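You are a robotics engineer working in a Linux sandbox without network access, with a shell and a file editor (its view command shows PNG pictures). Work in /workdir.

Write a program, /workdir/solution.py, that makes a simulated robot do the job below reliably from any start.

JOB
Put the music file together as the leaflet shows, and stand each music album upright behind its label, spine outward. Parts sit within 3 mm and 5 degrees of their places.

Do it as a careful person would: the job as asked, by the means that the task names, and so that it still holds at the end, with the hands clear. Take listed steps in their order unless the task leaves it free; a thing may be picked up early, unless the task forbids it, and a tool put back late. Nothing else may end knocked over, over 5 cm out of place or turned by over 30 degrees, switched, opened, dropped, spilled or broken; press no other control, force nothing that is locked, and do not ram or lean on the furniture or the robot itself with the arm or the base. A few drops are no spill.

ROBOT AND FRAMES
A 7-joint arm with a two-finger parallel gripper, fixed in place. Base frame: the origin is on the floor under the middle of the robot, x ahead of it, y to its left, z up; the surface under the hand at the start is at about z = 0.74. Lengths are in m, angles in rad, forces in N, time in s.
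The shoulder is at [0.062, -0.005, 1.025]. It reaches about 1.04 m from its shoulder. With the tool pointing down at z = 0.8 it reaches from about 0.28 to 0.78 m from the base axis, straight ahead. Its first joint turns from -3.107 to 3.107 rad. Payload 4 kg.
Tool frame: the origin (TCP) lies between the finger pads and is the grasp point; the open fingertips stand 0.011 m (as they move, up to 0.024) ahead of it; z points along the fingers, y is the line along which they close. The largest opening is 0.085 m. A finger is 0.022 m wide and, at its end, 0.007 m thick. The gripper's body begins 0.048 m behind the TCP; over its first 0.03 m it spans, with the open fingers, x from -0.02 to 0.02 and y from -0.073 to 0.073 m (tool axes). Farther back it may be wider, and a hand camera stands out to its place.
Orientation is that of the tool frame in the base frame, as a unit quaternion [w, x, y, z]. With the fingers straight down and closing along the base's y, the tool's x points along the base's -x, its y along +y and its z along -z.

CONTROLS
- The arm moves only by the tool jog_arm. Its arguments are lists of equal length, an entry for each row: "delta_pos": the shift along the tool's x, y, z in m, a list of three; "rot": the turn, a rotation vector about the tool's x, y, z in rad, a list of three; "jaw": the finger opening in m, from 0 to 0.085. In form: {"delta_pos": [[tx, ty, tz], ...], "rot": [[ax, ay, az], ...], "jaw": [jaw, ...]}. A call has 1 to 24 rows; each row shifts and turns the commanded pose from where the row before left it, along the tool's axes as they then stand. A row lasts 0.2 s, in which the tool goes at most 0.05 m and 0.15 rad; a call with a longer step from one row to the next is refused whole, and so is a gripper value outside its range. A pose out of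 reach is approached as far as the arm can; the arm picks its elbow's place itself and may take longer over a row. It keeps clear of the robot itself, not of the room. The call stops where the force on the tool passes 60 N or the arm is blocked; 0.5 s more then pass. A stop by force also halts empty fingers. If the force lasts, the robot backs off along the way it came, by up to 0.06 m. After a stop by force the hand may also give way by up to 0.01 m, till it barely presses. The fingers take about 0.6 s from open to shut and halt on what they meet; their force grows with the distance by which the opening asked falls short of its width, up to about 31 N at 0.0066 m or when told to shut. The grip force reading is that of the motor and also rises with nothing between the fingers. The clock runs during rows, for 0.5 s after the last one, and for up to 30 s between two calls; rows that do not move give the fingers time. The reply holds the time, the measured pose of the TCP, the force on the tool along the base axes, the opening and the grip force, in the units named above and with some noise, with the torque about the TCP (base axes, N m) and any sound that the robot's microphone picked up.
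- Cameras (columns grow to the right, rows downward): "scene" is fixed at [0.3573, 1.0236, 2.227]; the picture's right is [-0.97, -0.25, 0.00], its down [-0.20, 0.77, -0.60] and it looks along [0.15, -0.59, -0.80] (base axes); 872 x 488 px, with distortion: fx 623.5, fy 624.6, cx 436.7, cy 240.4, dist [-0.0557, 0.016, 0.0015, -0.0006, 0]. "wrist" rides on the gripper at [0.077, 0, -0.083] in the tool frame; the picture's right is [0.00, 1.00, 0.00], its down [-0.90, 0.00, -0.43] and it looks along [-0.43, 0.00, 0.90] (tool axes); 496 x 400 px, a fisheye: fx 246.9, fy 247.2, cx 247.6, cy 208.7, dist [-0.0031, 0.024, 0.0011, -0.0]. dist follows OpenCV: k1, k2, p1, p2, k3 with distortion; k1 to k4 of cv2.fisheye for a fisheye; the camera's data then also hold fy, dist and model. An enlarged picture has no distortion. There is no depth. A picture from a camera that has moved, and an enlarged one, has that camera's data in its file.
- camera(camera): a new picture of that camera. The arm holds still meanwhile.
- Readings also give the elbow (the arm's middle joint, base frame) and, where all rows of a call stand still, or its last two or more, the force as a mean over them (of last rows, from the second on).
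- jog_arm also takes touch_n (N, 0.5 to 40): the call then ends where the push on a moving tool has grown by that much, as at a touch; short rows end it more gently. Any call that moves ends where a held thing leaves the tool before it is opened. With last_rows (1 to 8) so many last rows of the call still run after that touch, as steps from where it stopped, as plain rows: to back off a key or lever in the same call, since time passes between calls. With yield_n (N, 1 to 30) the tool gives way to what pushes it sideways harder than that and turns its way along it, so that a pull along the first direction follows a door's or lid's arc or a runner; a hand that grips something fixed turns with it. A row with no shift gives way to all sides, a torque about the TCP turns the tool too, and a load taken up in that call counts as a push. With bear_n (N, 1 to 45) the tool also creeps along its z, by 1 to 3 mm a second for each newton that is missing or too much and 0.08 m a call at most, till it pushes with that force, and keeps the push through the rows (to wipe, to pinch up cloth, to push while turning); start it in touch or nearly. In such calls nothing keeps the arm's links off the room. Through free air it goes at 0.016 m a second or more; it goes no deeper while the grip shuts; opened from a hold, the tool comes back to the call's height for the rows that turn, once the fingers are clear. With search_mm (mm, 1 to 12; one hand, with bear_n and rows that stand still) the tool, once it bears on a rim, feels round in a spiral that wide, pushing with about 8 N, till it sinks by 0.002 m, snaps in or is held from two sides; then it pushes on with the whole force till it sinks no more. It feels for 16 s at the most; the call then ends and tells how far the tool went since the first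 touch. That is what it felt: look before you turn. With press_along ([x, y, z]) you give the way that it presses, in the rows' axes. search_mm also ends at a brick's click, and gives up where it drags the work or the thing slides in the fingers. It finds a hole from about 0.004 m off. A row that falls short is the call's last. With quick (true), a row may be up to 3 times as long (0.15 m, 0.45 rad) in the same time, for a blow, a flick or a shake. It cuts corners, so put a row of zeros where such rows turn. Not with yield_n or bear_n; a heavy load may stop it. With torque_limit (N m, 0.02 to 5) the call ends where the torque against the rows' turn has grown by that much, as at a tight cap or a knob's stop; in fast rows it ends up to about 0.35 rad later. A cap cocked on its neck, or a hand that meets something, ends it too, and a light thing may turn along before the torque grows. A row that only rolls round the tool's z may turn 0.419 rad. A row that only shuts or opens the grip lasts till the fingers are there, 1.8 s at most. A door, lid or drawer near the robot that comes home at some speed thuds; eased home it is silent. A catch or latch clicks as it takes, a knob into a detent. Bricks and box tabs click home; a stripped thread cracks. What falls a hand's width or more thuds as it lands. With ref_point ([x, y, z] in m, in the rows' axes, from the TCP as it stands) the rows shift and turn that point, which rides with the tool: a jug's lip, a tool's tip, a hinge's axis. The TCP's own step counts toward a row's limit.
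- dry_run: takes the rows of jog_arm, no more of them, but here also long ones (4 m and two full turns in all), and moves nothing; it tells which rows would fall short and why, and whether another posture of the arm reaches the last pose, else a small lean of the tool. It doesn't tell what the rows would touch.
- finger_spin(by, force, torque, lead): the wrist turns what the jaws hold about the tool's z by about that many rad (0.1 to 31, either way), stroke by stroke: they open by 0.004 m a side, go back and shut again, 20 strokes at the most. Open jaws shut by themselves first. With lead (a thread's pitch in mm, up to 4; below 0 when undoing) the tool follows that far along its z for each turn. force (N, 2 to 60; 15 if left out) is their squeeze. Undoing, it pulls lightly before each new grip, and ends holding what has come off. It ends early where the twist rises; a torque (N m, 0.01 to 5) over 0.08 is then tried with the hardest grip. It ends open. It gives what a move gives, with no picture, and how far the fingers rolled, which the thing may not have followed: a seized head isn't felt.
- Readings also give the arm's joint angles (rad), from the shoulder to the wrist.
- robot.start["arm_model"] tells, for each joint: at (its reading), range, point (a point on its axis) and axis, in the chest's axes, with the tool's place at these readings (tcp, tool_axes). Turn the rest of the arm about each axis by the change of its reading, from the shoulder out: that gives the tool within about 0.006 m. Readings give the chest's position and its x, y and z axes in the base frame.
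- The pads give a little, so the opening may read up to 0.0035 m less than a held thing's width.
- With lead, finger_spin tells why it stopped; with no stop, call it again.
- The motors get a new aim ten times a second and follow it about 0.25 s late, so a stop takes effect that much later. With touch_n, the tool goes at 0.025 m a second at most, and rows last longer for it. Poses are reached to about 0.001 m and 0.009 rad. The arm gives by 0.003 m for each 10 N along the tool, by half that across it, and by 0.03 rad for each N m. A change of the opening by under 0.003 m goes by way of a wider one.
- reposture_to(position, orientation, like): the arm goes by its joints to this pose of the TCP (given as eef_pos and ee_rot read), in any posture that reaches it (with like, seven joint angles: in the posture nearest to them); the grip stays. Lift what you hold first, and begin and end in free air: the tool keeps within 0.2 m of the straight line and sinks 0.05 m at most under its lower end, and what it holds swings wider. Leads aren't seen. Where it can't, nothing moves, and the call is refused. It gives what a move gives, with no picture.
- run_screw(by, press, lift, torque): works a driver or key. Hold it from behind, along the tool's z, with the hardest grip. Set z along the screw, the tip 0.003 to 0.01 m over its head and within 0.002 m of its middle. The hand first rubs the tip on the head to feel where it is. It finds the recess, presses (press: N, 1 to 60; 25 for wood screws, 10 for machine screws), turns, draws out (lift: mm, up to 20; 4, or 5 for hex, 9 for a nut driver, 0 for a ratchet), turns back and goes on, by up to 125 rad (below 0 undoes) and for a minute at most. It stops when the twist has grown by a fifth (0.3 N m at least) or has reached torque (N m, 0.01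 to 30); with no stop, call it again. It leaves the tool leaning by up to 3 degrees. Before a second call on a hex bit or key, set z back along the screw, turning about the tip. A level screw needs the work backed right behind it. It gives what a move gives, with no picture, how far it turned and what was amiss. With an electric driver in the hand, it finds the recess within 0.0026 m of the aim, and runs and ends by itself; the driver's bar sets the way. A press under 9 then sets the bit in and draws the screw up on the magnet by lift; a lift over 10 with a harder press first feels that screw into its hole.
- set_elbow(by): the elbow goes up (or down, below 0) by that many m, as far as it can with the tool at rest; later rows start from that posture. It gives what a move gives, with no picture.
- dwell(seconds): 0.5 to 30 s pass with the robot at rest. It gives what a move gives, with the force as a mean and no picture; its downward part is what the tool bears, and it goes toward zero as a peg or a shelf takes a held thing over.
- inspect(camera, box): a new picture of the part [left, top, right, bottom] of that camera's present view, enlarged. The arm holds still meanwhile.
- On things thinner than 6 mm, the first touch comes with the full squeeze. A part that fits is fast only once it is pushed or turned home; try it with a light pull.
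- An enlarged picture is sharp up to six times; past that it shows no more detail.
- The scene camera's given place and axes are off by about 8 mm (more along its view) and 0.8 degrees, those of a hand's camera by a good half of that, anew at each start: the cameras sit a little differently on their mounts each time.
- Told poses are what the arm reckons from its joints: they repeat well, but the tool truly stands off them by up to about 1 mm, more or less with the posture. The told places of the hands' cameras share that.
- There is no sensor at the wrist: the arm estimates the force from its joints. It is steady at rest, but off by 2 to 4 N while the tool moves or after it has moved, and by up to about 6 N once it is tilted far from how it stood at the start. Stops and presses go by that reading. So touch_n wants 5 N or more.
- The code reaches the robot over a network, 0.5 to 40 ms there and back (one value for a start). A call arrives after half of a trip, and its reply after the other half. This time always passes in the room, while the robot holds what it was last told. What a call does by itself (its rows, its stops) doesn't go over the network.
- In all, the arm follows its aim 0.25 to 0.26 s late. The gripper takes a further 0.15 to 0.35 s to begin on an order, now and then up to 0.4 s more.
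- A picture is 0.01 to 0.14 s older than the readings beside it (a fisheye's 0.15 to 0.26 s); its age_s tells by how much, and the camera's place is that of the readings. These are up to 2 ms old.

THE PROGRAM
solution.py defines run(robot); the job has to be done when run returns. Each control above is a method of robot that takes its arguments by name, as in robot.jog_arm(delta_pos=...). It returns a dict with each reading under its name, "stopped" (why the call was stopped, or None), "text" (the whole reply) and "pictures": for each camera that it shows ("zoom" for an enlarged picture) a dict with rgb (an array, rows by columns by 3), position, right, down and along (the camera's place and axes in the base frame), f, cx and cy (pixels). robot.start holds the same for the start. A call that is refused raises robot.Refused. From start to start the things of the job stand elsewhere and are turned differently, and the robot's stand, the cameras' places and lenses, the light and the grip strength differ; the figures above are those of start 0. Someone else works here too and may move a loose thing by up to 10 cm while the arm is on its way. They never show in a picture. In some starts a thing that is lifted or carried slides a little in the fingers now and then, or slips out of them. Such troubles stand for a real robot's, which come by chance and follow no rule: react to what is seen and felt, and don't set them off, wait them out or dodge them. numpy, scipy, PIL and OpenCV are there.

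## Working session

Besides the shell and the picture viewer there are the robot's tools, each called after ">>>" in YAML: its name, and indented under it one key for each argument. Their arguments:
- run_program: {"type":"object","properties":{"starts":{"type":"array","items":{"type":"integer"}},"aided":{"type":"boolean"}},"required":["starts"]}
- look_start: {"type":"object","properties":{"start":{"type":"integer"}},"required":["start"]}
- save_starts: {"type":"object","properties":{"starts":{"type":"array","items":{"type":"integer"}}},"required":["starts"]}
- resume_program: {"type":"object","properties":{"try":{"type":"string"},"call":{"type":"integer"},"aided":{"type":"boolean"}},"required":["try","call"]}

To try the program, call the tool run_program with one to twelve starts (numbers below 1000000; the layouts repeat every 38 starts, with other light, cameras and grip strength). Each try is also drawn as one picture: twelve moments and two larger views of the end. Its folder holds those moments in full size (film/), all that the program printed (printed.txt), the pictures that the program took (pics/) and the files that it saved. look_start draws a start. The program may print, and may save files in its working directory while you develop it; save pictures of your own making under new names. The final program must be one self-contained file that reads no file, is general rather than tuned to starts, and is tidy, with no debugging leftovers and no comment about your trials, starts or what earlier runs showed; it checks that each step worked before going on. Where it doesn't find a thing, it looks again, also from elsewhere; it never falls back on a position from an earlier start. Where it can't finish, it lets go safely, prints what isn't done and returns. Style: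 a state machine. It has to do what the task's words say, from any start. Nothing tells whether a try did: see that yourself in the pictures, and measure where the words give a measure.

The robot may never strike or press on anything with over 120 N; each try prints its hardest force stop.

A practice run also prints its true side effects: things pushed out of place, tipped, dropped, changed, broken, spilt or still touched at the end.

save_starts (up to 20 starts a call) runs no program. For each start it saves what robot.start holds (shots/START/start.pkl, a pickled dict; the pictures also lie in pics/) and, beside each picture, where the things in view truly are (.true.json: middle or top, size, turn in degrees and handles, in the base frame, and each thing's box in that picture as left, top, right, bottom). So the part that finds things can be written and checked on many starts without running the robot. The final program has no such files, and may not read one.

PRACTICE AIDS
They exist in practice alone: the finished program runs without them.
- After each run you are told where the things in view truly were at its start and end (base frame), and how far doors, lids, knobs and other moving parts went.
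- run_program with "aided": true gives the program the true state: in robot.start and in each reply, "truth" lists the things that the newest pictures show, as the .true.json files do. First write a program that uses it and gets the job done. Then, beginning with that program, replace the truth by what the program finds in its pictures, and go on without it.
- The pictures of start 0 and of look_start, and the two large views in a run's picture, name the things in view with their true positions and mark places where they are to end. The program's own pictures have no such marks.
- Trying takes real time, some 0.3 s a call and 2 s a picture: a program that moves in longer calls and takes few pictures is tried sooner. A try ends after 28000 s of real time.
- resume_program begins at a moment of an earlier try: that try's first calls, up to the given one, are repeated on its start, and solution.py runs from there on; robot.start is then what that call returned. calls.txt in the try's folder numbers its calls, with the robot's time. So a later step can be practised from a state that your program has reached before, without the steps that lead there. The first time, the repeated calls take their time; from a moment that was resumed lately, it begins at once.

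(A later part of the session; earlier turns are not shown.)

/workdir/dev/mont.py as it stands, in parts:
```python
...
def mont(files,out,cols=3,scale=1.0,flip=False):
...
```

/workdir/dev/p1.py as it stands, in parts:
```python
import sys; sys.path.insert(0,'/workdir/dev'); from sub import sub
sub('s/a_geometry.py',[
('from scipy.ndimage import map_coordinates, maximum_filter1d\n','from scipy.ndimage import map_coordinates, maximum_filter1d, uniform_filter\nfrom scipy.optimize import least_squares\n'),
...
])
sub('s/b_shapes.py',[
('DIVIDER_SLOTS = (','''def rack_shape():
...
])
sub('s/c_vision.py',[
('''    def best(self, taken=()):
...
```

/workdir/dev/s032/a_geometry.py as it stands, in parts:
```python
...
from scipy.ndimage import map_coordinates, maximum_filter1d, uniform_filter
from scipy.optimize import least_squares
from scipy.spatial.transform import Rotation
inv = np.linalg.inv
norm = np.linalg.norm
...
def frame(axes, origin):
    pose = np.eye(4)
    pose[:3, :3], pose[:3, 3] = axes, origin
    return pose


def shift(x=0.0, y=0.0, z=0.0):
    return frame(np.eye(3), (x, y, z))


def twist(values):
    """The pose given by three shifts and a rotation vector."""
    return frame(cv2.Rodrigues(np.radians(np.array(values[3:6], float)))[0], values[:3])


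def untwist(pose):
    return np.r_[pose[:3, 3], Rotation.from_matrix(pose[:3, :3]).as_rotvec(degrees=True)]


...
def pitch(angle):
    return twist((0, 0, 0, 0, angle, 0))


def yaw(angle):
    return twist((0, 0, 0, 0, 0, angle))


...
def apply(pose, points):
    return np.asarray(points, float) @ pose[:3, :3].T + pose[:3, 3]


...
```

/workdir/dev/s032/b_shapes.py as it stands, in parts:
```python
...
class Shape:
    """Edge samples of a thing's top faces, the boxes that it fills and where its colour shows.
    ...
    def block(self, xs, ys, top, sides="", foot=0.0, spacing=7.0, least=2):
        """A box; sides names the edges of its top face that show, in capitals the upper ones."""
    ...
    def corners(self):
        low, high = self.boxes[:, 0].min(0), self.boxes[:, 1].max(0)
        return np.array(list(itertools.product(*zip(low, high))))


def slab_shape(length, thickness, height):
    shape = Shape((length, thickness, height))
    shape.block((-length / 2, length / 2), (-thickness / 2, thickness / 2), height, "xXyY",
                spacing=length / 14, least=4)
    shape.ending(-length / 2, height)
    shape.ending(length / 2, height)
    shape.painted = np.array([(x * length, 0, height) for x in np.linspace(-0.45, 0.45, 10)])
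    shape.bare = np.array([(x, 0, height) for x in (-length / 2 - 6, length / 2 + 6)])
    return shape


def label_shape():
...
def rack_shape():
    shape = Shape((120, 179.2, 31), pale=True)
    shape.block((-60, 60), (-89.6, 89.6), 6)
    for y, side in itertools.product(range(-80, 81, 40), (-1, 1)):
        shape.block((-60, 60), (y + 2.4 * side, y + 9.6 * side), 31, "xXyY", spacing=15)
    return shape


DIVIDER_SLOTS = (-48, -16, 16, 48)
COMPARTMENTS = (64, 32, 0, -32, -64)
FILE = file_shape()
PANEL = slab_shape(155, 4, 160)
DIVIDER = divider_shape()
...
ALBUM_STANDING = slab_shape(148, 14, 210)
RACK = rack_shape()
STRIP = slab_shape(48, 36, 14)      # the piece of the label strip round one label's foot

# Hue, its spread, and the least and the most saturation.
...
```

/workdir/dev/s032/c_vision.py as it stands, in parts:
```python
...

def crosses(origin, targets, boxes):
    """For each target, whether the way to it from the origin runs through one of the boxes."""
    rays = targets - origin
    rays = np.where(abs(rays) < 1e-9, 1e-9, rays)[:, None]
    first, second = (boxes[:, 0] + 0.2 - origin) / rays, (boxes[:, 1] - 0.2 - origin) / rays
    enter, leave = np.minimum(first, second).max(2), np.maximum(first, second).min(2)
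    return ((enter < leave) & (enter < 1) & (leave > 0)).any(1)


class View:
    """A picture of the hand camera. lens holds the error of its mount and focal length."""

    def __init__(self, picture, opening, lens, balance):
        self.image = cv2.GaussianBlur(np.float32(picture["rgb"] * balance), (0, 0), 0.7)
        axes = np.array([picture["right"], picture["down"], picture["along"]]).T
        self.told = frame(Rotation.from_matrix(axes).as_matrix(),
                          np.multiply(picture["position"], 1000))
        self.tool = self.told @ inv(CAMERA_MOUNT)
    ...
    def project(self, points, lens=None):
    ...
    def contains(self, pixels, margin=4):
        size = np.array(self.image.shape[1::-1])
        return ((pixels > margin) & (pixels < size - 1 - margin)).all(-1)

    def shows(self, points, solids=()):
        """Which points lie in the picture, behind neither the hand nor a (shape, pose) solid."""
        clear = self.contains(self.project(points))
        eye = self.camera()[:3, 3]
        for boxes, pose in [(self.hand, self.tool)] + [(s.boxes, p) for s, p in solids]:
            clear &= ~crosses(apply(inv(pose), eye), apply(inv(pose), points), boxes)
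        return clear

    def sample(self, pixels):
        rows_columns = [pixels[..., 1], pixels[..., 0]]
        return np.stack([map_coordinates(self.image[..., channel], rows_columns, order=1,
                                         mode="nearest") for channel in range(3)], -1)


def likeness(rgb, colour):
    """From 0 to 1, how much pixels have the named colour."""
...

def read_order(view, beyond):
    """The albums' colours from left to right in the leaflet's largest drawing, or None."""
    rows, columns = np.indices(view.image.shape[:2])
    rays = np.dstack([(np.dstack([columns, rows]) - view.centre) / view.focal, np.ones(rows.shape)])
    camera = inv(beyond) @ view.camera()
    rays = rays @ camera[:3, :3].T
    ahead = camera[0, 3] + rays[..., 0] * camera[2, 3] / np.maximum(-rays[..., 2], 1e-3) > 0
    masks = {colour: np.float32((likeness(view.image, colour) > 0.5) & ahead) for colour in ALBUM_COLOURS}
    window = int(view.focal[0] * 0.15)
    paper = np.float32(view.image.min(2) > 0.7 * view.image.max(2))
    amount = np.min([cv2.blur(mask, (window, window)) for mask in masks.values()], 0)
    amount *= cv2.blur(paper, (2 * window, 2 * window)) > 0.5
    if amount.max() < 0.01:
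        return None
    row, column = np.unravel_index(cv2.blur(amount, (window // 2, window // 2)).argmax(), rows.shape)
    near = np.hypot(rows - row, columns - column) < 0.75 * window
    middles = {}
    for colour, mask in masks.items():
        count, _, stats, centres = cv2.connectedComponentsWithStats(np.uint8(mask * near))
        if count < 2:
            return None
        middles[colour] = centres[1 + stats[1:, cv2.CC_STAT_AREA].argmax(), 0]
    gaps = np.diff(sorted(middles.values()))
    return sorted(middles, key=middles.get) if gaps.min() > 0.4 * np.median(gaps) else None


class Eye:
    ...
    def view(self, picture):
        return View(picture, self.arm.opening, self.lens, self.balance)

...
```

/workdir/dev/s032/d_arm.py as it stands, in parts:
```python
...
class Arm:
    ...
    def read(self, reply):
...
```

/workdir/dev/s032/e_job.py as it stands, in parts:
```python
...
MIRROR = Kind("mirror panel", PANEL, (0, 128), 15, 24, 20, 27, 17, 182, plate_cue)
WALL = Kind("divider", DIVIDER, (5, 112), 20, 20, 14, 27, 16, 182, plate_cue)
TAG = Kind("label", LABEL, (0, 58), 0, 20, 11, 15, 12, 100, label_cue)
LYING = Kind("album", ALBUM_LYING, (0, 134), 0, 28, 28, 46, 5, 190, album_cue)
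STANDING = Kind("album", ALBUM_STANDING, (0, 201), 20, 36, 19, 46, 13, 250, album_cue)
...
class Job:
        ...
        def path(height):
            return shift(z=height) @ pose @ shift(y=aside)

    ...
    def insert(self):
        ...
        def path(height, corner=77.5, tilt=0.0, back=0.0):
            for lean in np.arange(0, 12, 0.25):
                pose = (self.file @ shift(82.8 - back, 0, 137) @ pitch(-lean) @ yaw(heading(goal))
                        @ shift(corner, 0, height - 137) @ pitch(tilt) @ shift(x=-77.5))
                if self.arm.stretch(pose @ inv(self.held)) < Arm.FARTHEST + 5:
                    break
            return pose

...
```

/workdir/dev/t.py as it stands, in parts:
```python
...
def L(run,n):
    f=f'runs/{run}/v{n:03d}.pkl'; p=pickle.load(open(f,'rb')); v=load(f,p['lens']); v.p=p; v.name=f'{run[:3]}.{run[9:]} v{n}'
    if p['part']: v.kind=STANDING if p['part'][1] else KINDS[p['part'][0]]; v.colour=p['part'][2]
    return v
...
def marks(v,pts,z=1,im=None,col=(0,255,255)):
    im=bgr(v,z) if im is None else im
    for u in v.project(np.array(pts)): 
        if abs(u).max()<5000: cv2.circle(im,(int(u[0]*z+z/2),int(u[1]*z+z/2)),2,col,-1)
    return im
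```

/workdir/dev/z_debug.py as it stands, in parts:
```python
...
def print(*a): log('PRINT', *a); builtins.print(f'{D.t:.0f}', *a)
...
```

View /workdir/pics/a.png

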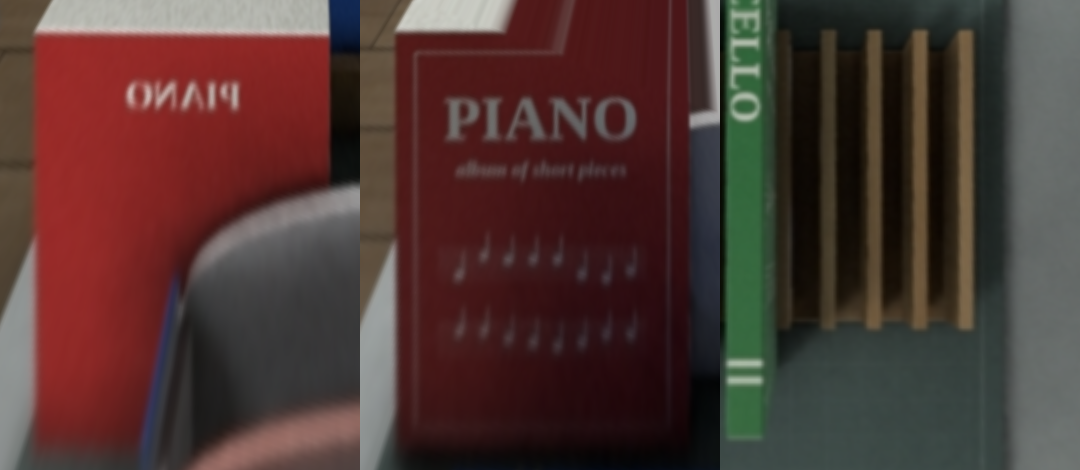

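```bash
cd /workdir; python3 - <<'E'
import sys; sys.path.insert(0,'dev'); from sub import sub
sub('s/a_geometry.py',[("from scipy.optimize import least_squares","from scipy.optimize import differential_evolution, least_squares")])
sub('s/b_shapes.py',[
("""        return np.array(list(itertools.product(*zip(low, high))))

""","""        return np.array(list(itertools.product(*zip(low, high))))

    def skin(self, spacing):
        \"\"\"Points on a flat part's two faces and front edge, each with its area as an outward vector.\"\"\"
        length, thickness, height = self.size
        xs, zs = (np.linspace(0, span, 2 * int(span / spacing) + 1)[1::2] for span in (length, height))
        (x0, _, _), (x1, _, top) = self.boxes.transpose(1, 2, 0)
        cells = [(x, z) for x in xs - length / 2 for z in zs if ((x0 <= x) & (x <= x1) & (z < top)).any()]
        points = [(x, side * thickness / 2, z) for x, z in cells for side in (-1, 1)]
        areas = [(0, side * spacing ** 2, 0) for _ in cells for side in (-1, 1)]
        front = [(-length / 2, 0, z) for z in zs if z < top[0]]
        return np.array(points + front), np.array(areas + [(-thickness * spacing, 0, 0)] * len(front))

"""),
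("""DIVIDER_SLOTS = (-48""","""def book_block_shape():
    shape = Shape((150, 214, 51), pale=True)
    shape.block((-75, 75), (-107, 107), 6)
    for y in np.arange(-103.5, 104, 23):
        shape.block((-75, 75), (y - 3.5, y + 3.5), 51, "xXyY", spacing=15)
    return shape


DIVIDER_SLOTS = (-48"""),
("RACK = rack_shape()\n","RACK = rack_shape()\nBOOK_BLOCK = book_block_shape()\n"),
])
sub('s/c_vision.py',[
(("def crosses(","class View:"),'''def entry(origin, rays, boxes):
    """After how many of its own lengths each ray from the origin enters one of the boxes."""
    rays = np.where(abs(rays) < 1e-9, 1e-9, rays)[:, None]
    first, second = (boxes[:, 0] + 0.2 - origin) / rays, (boxes[:, 1] - 0.2 - origin) / rays
    enter, leave = np.minimum(first, second).max(2), np.maximum(first, second).min(2)
    return np.where((enter < leave) & (leave > 0), enter, np.inf).min(1)


'''),
(("    def shows(self, points","    def sample("),'''    def rays(self, step=1):
        """The directions in which the pixels of an enlarged picture look, at a depth of one."""
        rows, columns = np.mgrid[:self.image.shape[0]:step, :self.image.shape[1]:step]
        flat = (np.dstack([columns, rows]) - self.centre) / self.focal / (1 + self.lens[6] / 100)
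        return np.dstack([flat, np.ones(rows.shape)]) @ self.camera()[:3, :3].T

    def reach(self, rays, solids):
        """After how many of their own lengths rays meet the hand or a (shape, pose) solid."""
        eye, flat = self.camera()[:3, 3], rays.reshape(-1, 3)
        bodies = [(self.hand, self.tool)] + [(shape.boxes, pose) for shape, pose in solids]
        return np.min([entry(apply(inv(pose), eye), flat @ pose[:3, :3], boxes)
                       for boxes, pose in bodies], 0).reshape(rays.shape[:-1])

    def shows(self, points, solids=()):
        """Which points lie in the picture, behind neither the hand nor a solid."""
        return self.contains(self.project(points)) & (self.reach(points - self.camera()[:3, 3], solids) >= 1)

'''),
("""    rows, columns = np.indices(view.image.shape[:2])
    rays = np.dstack([(np.dstack([columns, rows]) - view.centre) / view.focal, np.ones(rows.shape)])
    camera = inv(beyond) @ view.camera()
    rays = rays @ camera[:3, :3].T
""","""    rows, columns = np.indices(view.image.shape[:2])
    camera, rays = inv(beyond) @ view.camera(), view.rays() @ beyond[:3, :3]
"""),
("def read_order(",'''class Stain:
    """Where an enlarged view shows a colour for which none of the known solids accounts."""

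    def __init__(self, view, colour, solids, alike):
        def depth(solids, spread):
            coarse = cv2.erode(np.float32(view.reach(view.rays(4), solids)), np.ones((spread, spread)))
            return cv2.resize(coarse, None, fx=4, fy=4, interpolation=cv2.INTER_NEAREST)[:rows, :columns]

        rows, columns = view.image.shape[:2]
        shown = 2 * likeness(view.image, colour) - 1
        self.view, self.depth = view, depth(solids, 3)
        self.gain = np.where(np.isfinite(depth(alike, 3)), np.minimum(shown, 0), shown)
        self.gain = cv2.GaussianBlur(self.gain, (0, 0), 1.5)

    def at(self, points):
        """From -1 to 1, how much the view speaks for the colour being at these points."""
        pixels = self.view.project(points)
        inside = self.view.contains(pixels)
        column, row = np.moveaxis(np.where(inside[..., None], pixels + 0.5, 0).astype(int), -1, 0)
        camera = self.view.camera()
        depth = (points - camera[:3, 3]) @ camera[:3, 2]
        return self.gain[row, column] * (inside & (depth < self.depth[row, column] + 8))

    def cover(self, points, areas):
        """The solid angle in which surface points cover the colour, less that in which they miss it."""
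        rays = points - self.view.camera()[:3, 3]
        angles = np.maximum(-(rays * areas).sum(-1), 0) / (rays * rays).sum(-1) ** 1.5
        return (angles * self.at(points)).sum(-1), (angles * abs(self.at(points))).sum(-1)


def read_order('''),
])
E
cat > dev/t24.py <<'E'
exec(open('/workdir/dev/t.py').read())
def known(v):
    F=v.p['file']; K={'mirror panel':MIRROR,'divider':WALL,'label':TAG,'album':LYING}
    out=[]; me=v.p['part']
    for q in v.p['parts']:
        kind=STANDING if q[1] else K[q[0]]
        if q[4] is None or (q[4] is me[3]): continue
        out.append((kind.shape,F@q[3] if q[5] else q[4],q[2]))
    hold=[(FILE,F),(RACK,F@shift(11,259,0)),(BOOK_BLOCK,F@shift(14,-265,0))]
    return out,hold
def evolve(shape,stains,floor,starts,spacing,rounds):
    points,areas=shape.skin(spacing); points=points-shape.size*(0,0,.5)
    corners=shape.corners()-shape.size*(0,0,.5)
    base=starts[0]
    def cost(values):
        values=values.T
        R=Rotation.from_rotvec(values[:,3:],degrees=True).as_matrix()@base[:3,:3]
        placed=np.einsum('nij,pj->npi',R,points)+values[:,None,:3]; ar=np.einsum('nij,pj->npi',R,areas)
        under=np.maximum(floor-placed[...,2].min(1),0)
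        return -sum(s.cover(placed,ar)[0] for s in stains)+0.005*under
    init=np.array([np.r_[p[:3,3],untwist(p@inv(base))[3:]] for p in starts])
    r=differential_evolution(cost,[(-2000,2000)]*3+[(-200,200)]*3,init=init,maxiter=rounds,tol=0,vectorized=True,updating='deferred',polish=False,rng=0,strategy=STRAT,recombination=.9,mutation=(.4,.9))
    return frame(Rotation.from_rotvec(r.x[3:],degrees=True).as_matrix()@base[:3,:3],r.x[:3]),-r.fun
STRAT='randtobest1bin'
if __name__=='__main__':
  ims=[]
  for run,ns,col,shape in (('032_start63',(67,69,71),'pink',DIVIDER),('032_start66',(144,146,148),'red',ALBUM_STANDING),('018_start41',(27,29,31),'copper',PANEL)):
    vs=[L(run,n) for n in ns]; parts,hold=known(vs[0]); F=vs[0].p['file']
    t=time.time()
    solids=[(s,p) for s,p,c in parts]+hold; alike=[(s,p) for s,p,c in parts if c in (col,'copper','pink')]
    st=[Stain(v,col,solids,alike) for v in vs]; t1=time.time()
    for seed in range(3):
        rng=np.random.default_rng(seed)
        pts=apply(F,rng.uniform((-250,-500,0),(200,550,200),(30000,3)))
        votes=sum(s.at(pts) for s in st); top=pts[np.argsort(-votes)[:300]]
        starts=[shift(*top[0])]+[frame(Rotation.from_rotvec(rng.normal(size=3)*(60,25,25),degrees=True).as_matrix(),p) for p in top]
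        t2=time.time(); P,sc=evolve(shape,st,F[2,3]-5,starts,16,50)
        print(run,P[:3,3],untwist(P)[3:],round(sc,3),round(t1-t,1),round(time.time()-t2,1))
    for v,s in zip(vs,st):
        im=marks(v,apply(P@shift(z=-shape.size[2]/2),shape.skin(12)[0]),1); ims.append(im)
  mont(ims,'pics/a.png',3)
E
python3 dev/t24.py
```

```text
032_start63 [564.69 199.98 777.04] [-77.46   3.31  -0.26] 0.178 1.1 1.6
032_start63 [564.86 200.1  777.32] [-77.27   2.99  -0.36] 0.178 1.1 1.6
032_start63 [564.76 200.26 778.42] [-76.47   3.48  -0.38] 0.178 1.1 1.5
032_start66 [557.62 -90.67 849.52] [ 1.11 -0.51  0.37] 0.118 1.2 2.8
032_start66 [557.83 -90.43 849.52] [ 1.42 -0.71  1.03] 0.118 1.2 2.6
032_start66 [557.61 -90.83 849.74] [ 0.83 -0.37  0.5 ] 0.118 1.2 3.1
018_start41 [585.93 552.5  761.54] [-88.32  -7.32  -6.1 ] 0.195 1.4 2.3
018_start41 [586.43 551.64 769.59] [-79.47  -2.47  -1.48] 0.194 1.4 2.2
018_start41 [585.85 552.44 761.89] [91.08 -6.39  7.53] 0.195 1.4 2.3
```

View /workdir/pics/a.png

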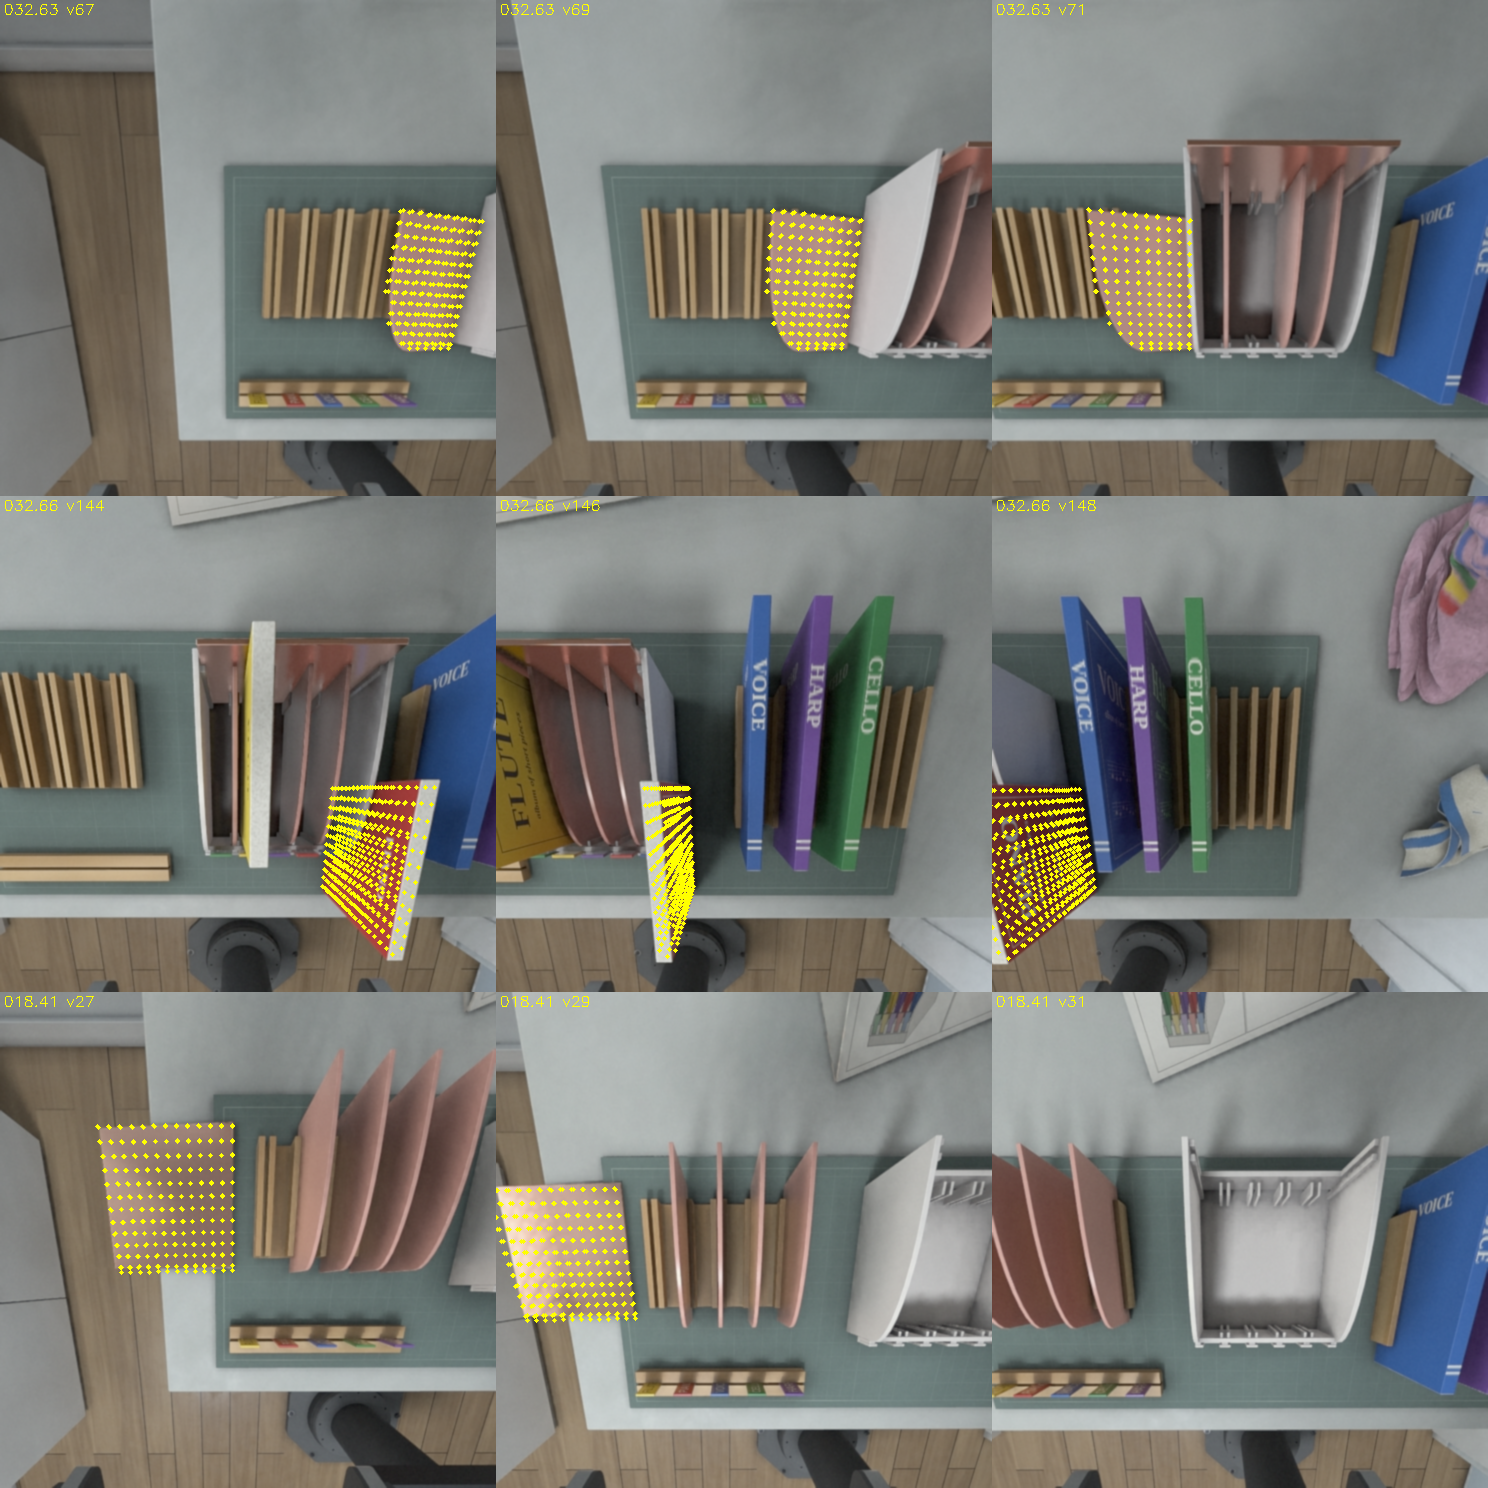

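```bash
cd /workdir; python3 - <<'E'
import sys; sys.path.insert(0,'dev'); from sub import sub
sub('s/b_shapes.py',[
(("    def skin(","def slab_shape"),'''    def skin(self, count):
        """Points strewn over a flat part's faces and front edge, from its middle, with area vectors."""
        length, thickness, height = self.size
        x, z = (np.arange(count)[:, None] * (0.754878, 0.569840) % 1 * (length, height)).T
        (x0, _, _), (x1, _, top) = self.boxes.transpose(1, 2, 0)
        x = x - length / 2
        inside = ((x0 <= x[:, None]) & (x[:, None] <= x1) & (z[:, None] < top)).any(1)
        side, front = np.arange(count) % 2 * 2 - 1, np.linspace(0, top[0], count // 20)
        points = np.r_[np.c_[x, side * thickness / 2, z][inside], [(-length / 2, 0, z) for z in front]]
        areas = np.r_[np.outer(side[inside], (0, 2 * length * height / count, 0)),
                      [(-thickness * front[1], 0, 0)] * len(front)]
        return points - (0, 0, height / 2), areas


'''),])
sub('s/c_vision.py',[
("""        return (angles * self.at(points)).sum(-1), (angles * abs(self.at(points))).sum(-1)

""","""        return (angles * self.at(points)).sum(-1)


def evolve(shape, stains, starts, floor, count, rounds):
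    \"\"\"Breed poses of a flat part's middle until one covers the stains. Also gives how much.\"\"\"
    points, areas = shape.skin(count)

    def axes(turns):
        return Rotation.from_rotvec(turns, degrees=True).as_matrix() @ starts[0][:3, :3]

    def cost(values):
        turned = np.swapaxes(axes(values[3:].T), 1, 2)
        placed = points @ turned + values[:3].T[:, None]
        sunk = np.maximum(floor - placed[..., 2].min(1), 0)
        return 0.005 * sunk - sum(stain.cover(placed, areas @ turned) for stain in stains)

    first = [np.r_[start[:3, 3], untwist(start @ inv(starts[0]))[3:]] for start in starts]
    best = differential_evolution(cost, [(-2000, 2000)] * 3 + [(-200, 200)] * 3, "randtobest1bin", rounds,
                                  tol=0, mutation=(0.4, 0.9), recombination=0.9, seed=0, polish=False,
                                  init=first, updating="deferred", vectorized=True)
    return frame(axes(best.x[3:]), best.x[:3]), -best.fun


def scatter(pose, sigmas, count):
    \"\"\"The pose, and others strewn round it.\"\"\"
    return [pose] + [pose @ twist(step) for step in np.random.default_rng(0).normal(0, sigmas, (count, 6))]


def fit_stains(shape, stains, middle, floor, before):
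    \"\"\"Refine the pose of a flat part's middle. Of the ways round that fit, take the nearest to before.\"\"\"
    def merit(found):
        return found[1] * (1 - 0.0002 * norm(untwist(inv(before) @ found[0])[3:]))

    ways = [middle @ yaw(turn) @ pitch(spin) for turn in (0, 180) for spin in (0, 90, 180, 270)]
    middle, _ = max((evolve(shape, stains, scatter(way, (12, 12, 12, 8, 8, 8), 30), floor, 500, 40)
                     for way in ways), key=merit)
    return evolve(shape, stains, scatter(middle, (3, 3, 3, 2, 2, 2), 24), floor, 3000, 40)

"""),])
E
cat > dev/t24.py <<'E'
exec(open('/workdir/dev/t.py').read())
def known(v):
    F=v.p['file']; K={'mirror panel':MIRROR,'divider':WALL,'label':TAG,'album':LYING}
    out=[]; me=v.p['part']
    for q in v.p['parts']:
        kind=STANDING if q[1] else K[q[0]]
        if q[4] is None or (q[4] is me[3]): continue
        out.append((kind.shape,F@q[3] if q[5] else q[4],q[2]))
    hold=[(FILE,F),(RACK,F@shift(11,259,0)),(BOOK_BLOCK,F@shift(14,-265,0))]
    return out,hold
if __name__=='__main__':
  ims=[]
  for run,ns,col,shape in (('032_start63',(67,69,71),'pink',DIVIDER),('032_start66',(144,146,148),'red',ALBUM_STANDING),('018_start41',(27,29,31),'copper',PANEL)):
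    vs=[L(run,n) for n in ns]; parts,hold=known(vs[0]); F=vs[0].p['file']
    t=time.time()
    solids=[(s,p) for s,p,c in parts]+hold; alike=[(s,p) for s,p,c in parts if c in (col,'copper','pink')]
    st=[Stain(v,col,solids,alike) for v in vs]; t1=time.time()
    for seed in range(2):
        rng=np.random.default_rng(seed)
        pts=apply(F,rng.uniform((-250,-500,0),(200,550,200),(30000,3)))
        votes=sum(s.at(pts) for s in st); top=pts[np.argsort(-votes)[:200]]
        starts=[shift(*p)@w for p,w in zip(top,scatter(np.eye(4),(0,0,0,60,25,25),200))]
        t2=time.time(); P,sc=evolve(shape,st,starts,F[2,3]-5,250,50)
        print(run,P[:3,3],untwist(P)[3:],round(sc,3),round(t1-t,1),round(time.time()-t2,1))
        t2=time.time(); P,sc=fit_stains(shape,st,P,F[2,3]-5,np.eye(4))
        print('    fine   ',P[:3,3],untwist(P)[3:],round(sc,3),round(time.time()-t2,1))
E
python3 dev/t24.py
```

```text
Traceback (most recent call last):
  File "/workdir/dev/t24.py", line 23, in <module>
    t2=time.time(); P,sc=evolve(shape,st,starts,F[2,3]-5,250,50)
                         ~~~~~~^^^^^^^^^^^^^^^^^^^^^^^^^^^^^^^^^
  File "sol", line 646, in evolve
ValueError: Please select a valid mutation strategy
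```

```bash
cd /workdir; python3 - <<'E'
import sys; sys.path.insert(0,'dev'); from sub import sub
sub('s/c_vision.py',[
(("    best = differential_evolution(","    return frame(axes(best"),'''    best = differential_evolution(cost, [(-2000, 2000)] * 3 + [(-200, 200)] * 3, init=first, maxiter=rounds,
                                  strategy="randtobest1bin", mutation=(0.4, 0.9), recombination=0.9,
                                  tol=0, seed=0, polish=False, updating="deferred", vectorized=True)
''')])
E
python3 dev/t24.py
```

```text
032_start63 [561.25 196.92 772.22] [-74.4    3.58   1.97] 0.202 1.1 1.1
    fine    [560.59 196.47 771.72] [-73.48   1.68   0.62] 0.201 3.6
032_start63 [561.25 196.79 772.08] [-73.84   3.69   2.15] 0.201 1.1 1.2
    fine    [560.46 196.43 771.85] [-73.58   2.11   0.57] 0.201 3.5
032_start66 [557.28 -90.47 848.63] [ 1.09 -1.51 -0.49] 0.112 1.2 1.2
    fine    [554.7  -89.7  848.97] [   0.08 -179.26   -1.29] 0.104 3.4
032_start66 [556.77 -90.58 848.29] [ 0.91 -1.21 -0.73] 0.112 1.2 1.1
    fine    [555.13 -89.62 850.23] [  -0.1  -179.31   -1.35] 0.104 3.5
018_start41 [589.09 555.   764.01] [-79.53  -7.6    0.57] 0.191 1.2 1.1
    fine    [589.72 556.94 747.57] [-90.16  -2.35  -1.32] 0.192 3.6
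018_start41 [588.98 557.18 755.52] [92.72 -7.4   3.69] 0.199 1.2 1.1
    fine    [589.43 557.51 748.31] [-89.89  -2.63  -1.96] 0.191 3.4
```

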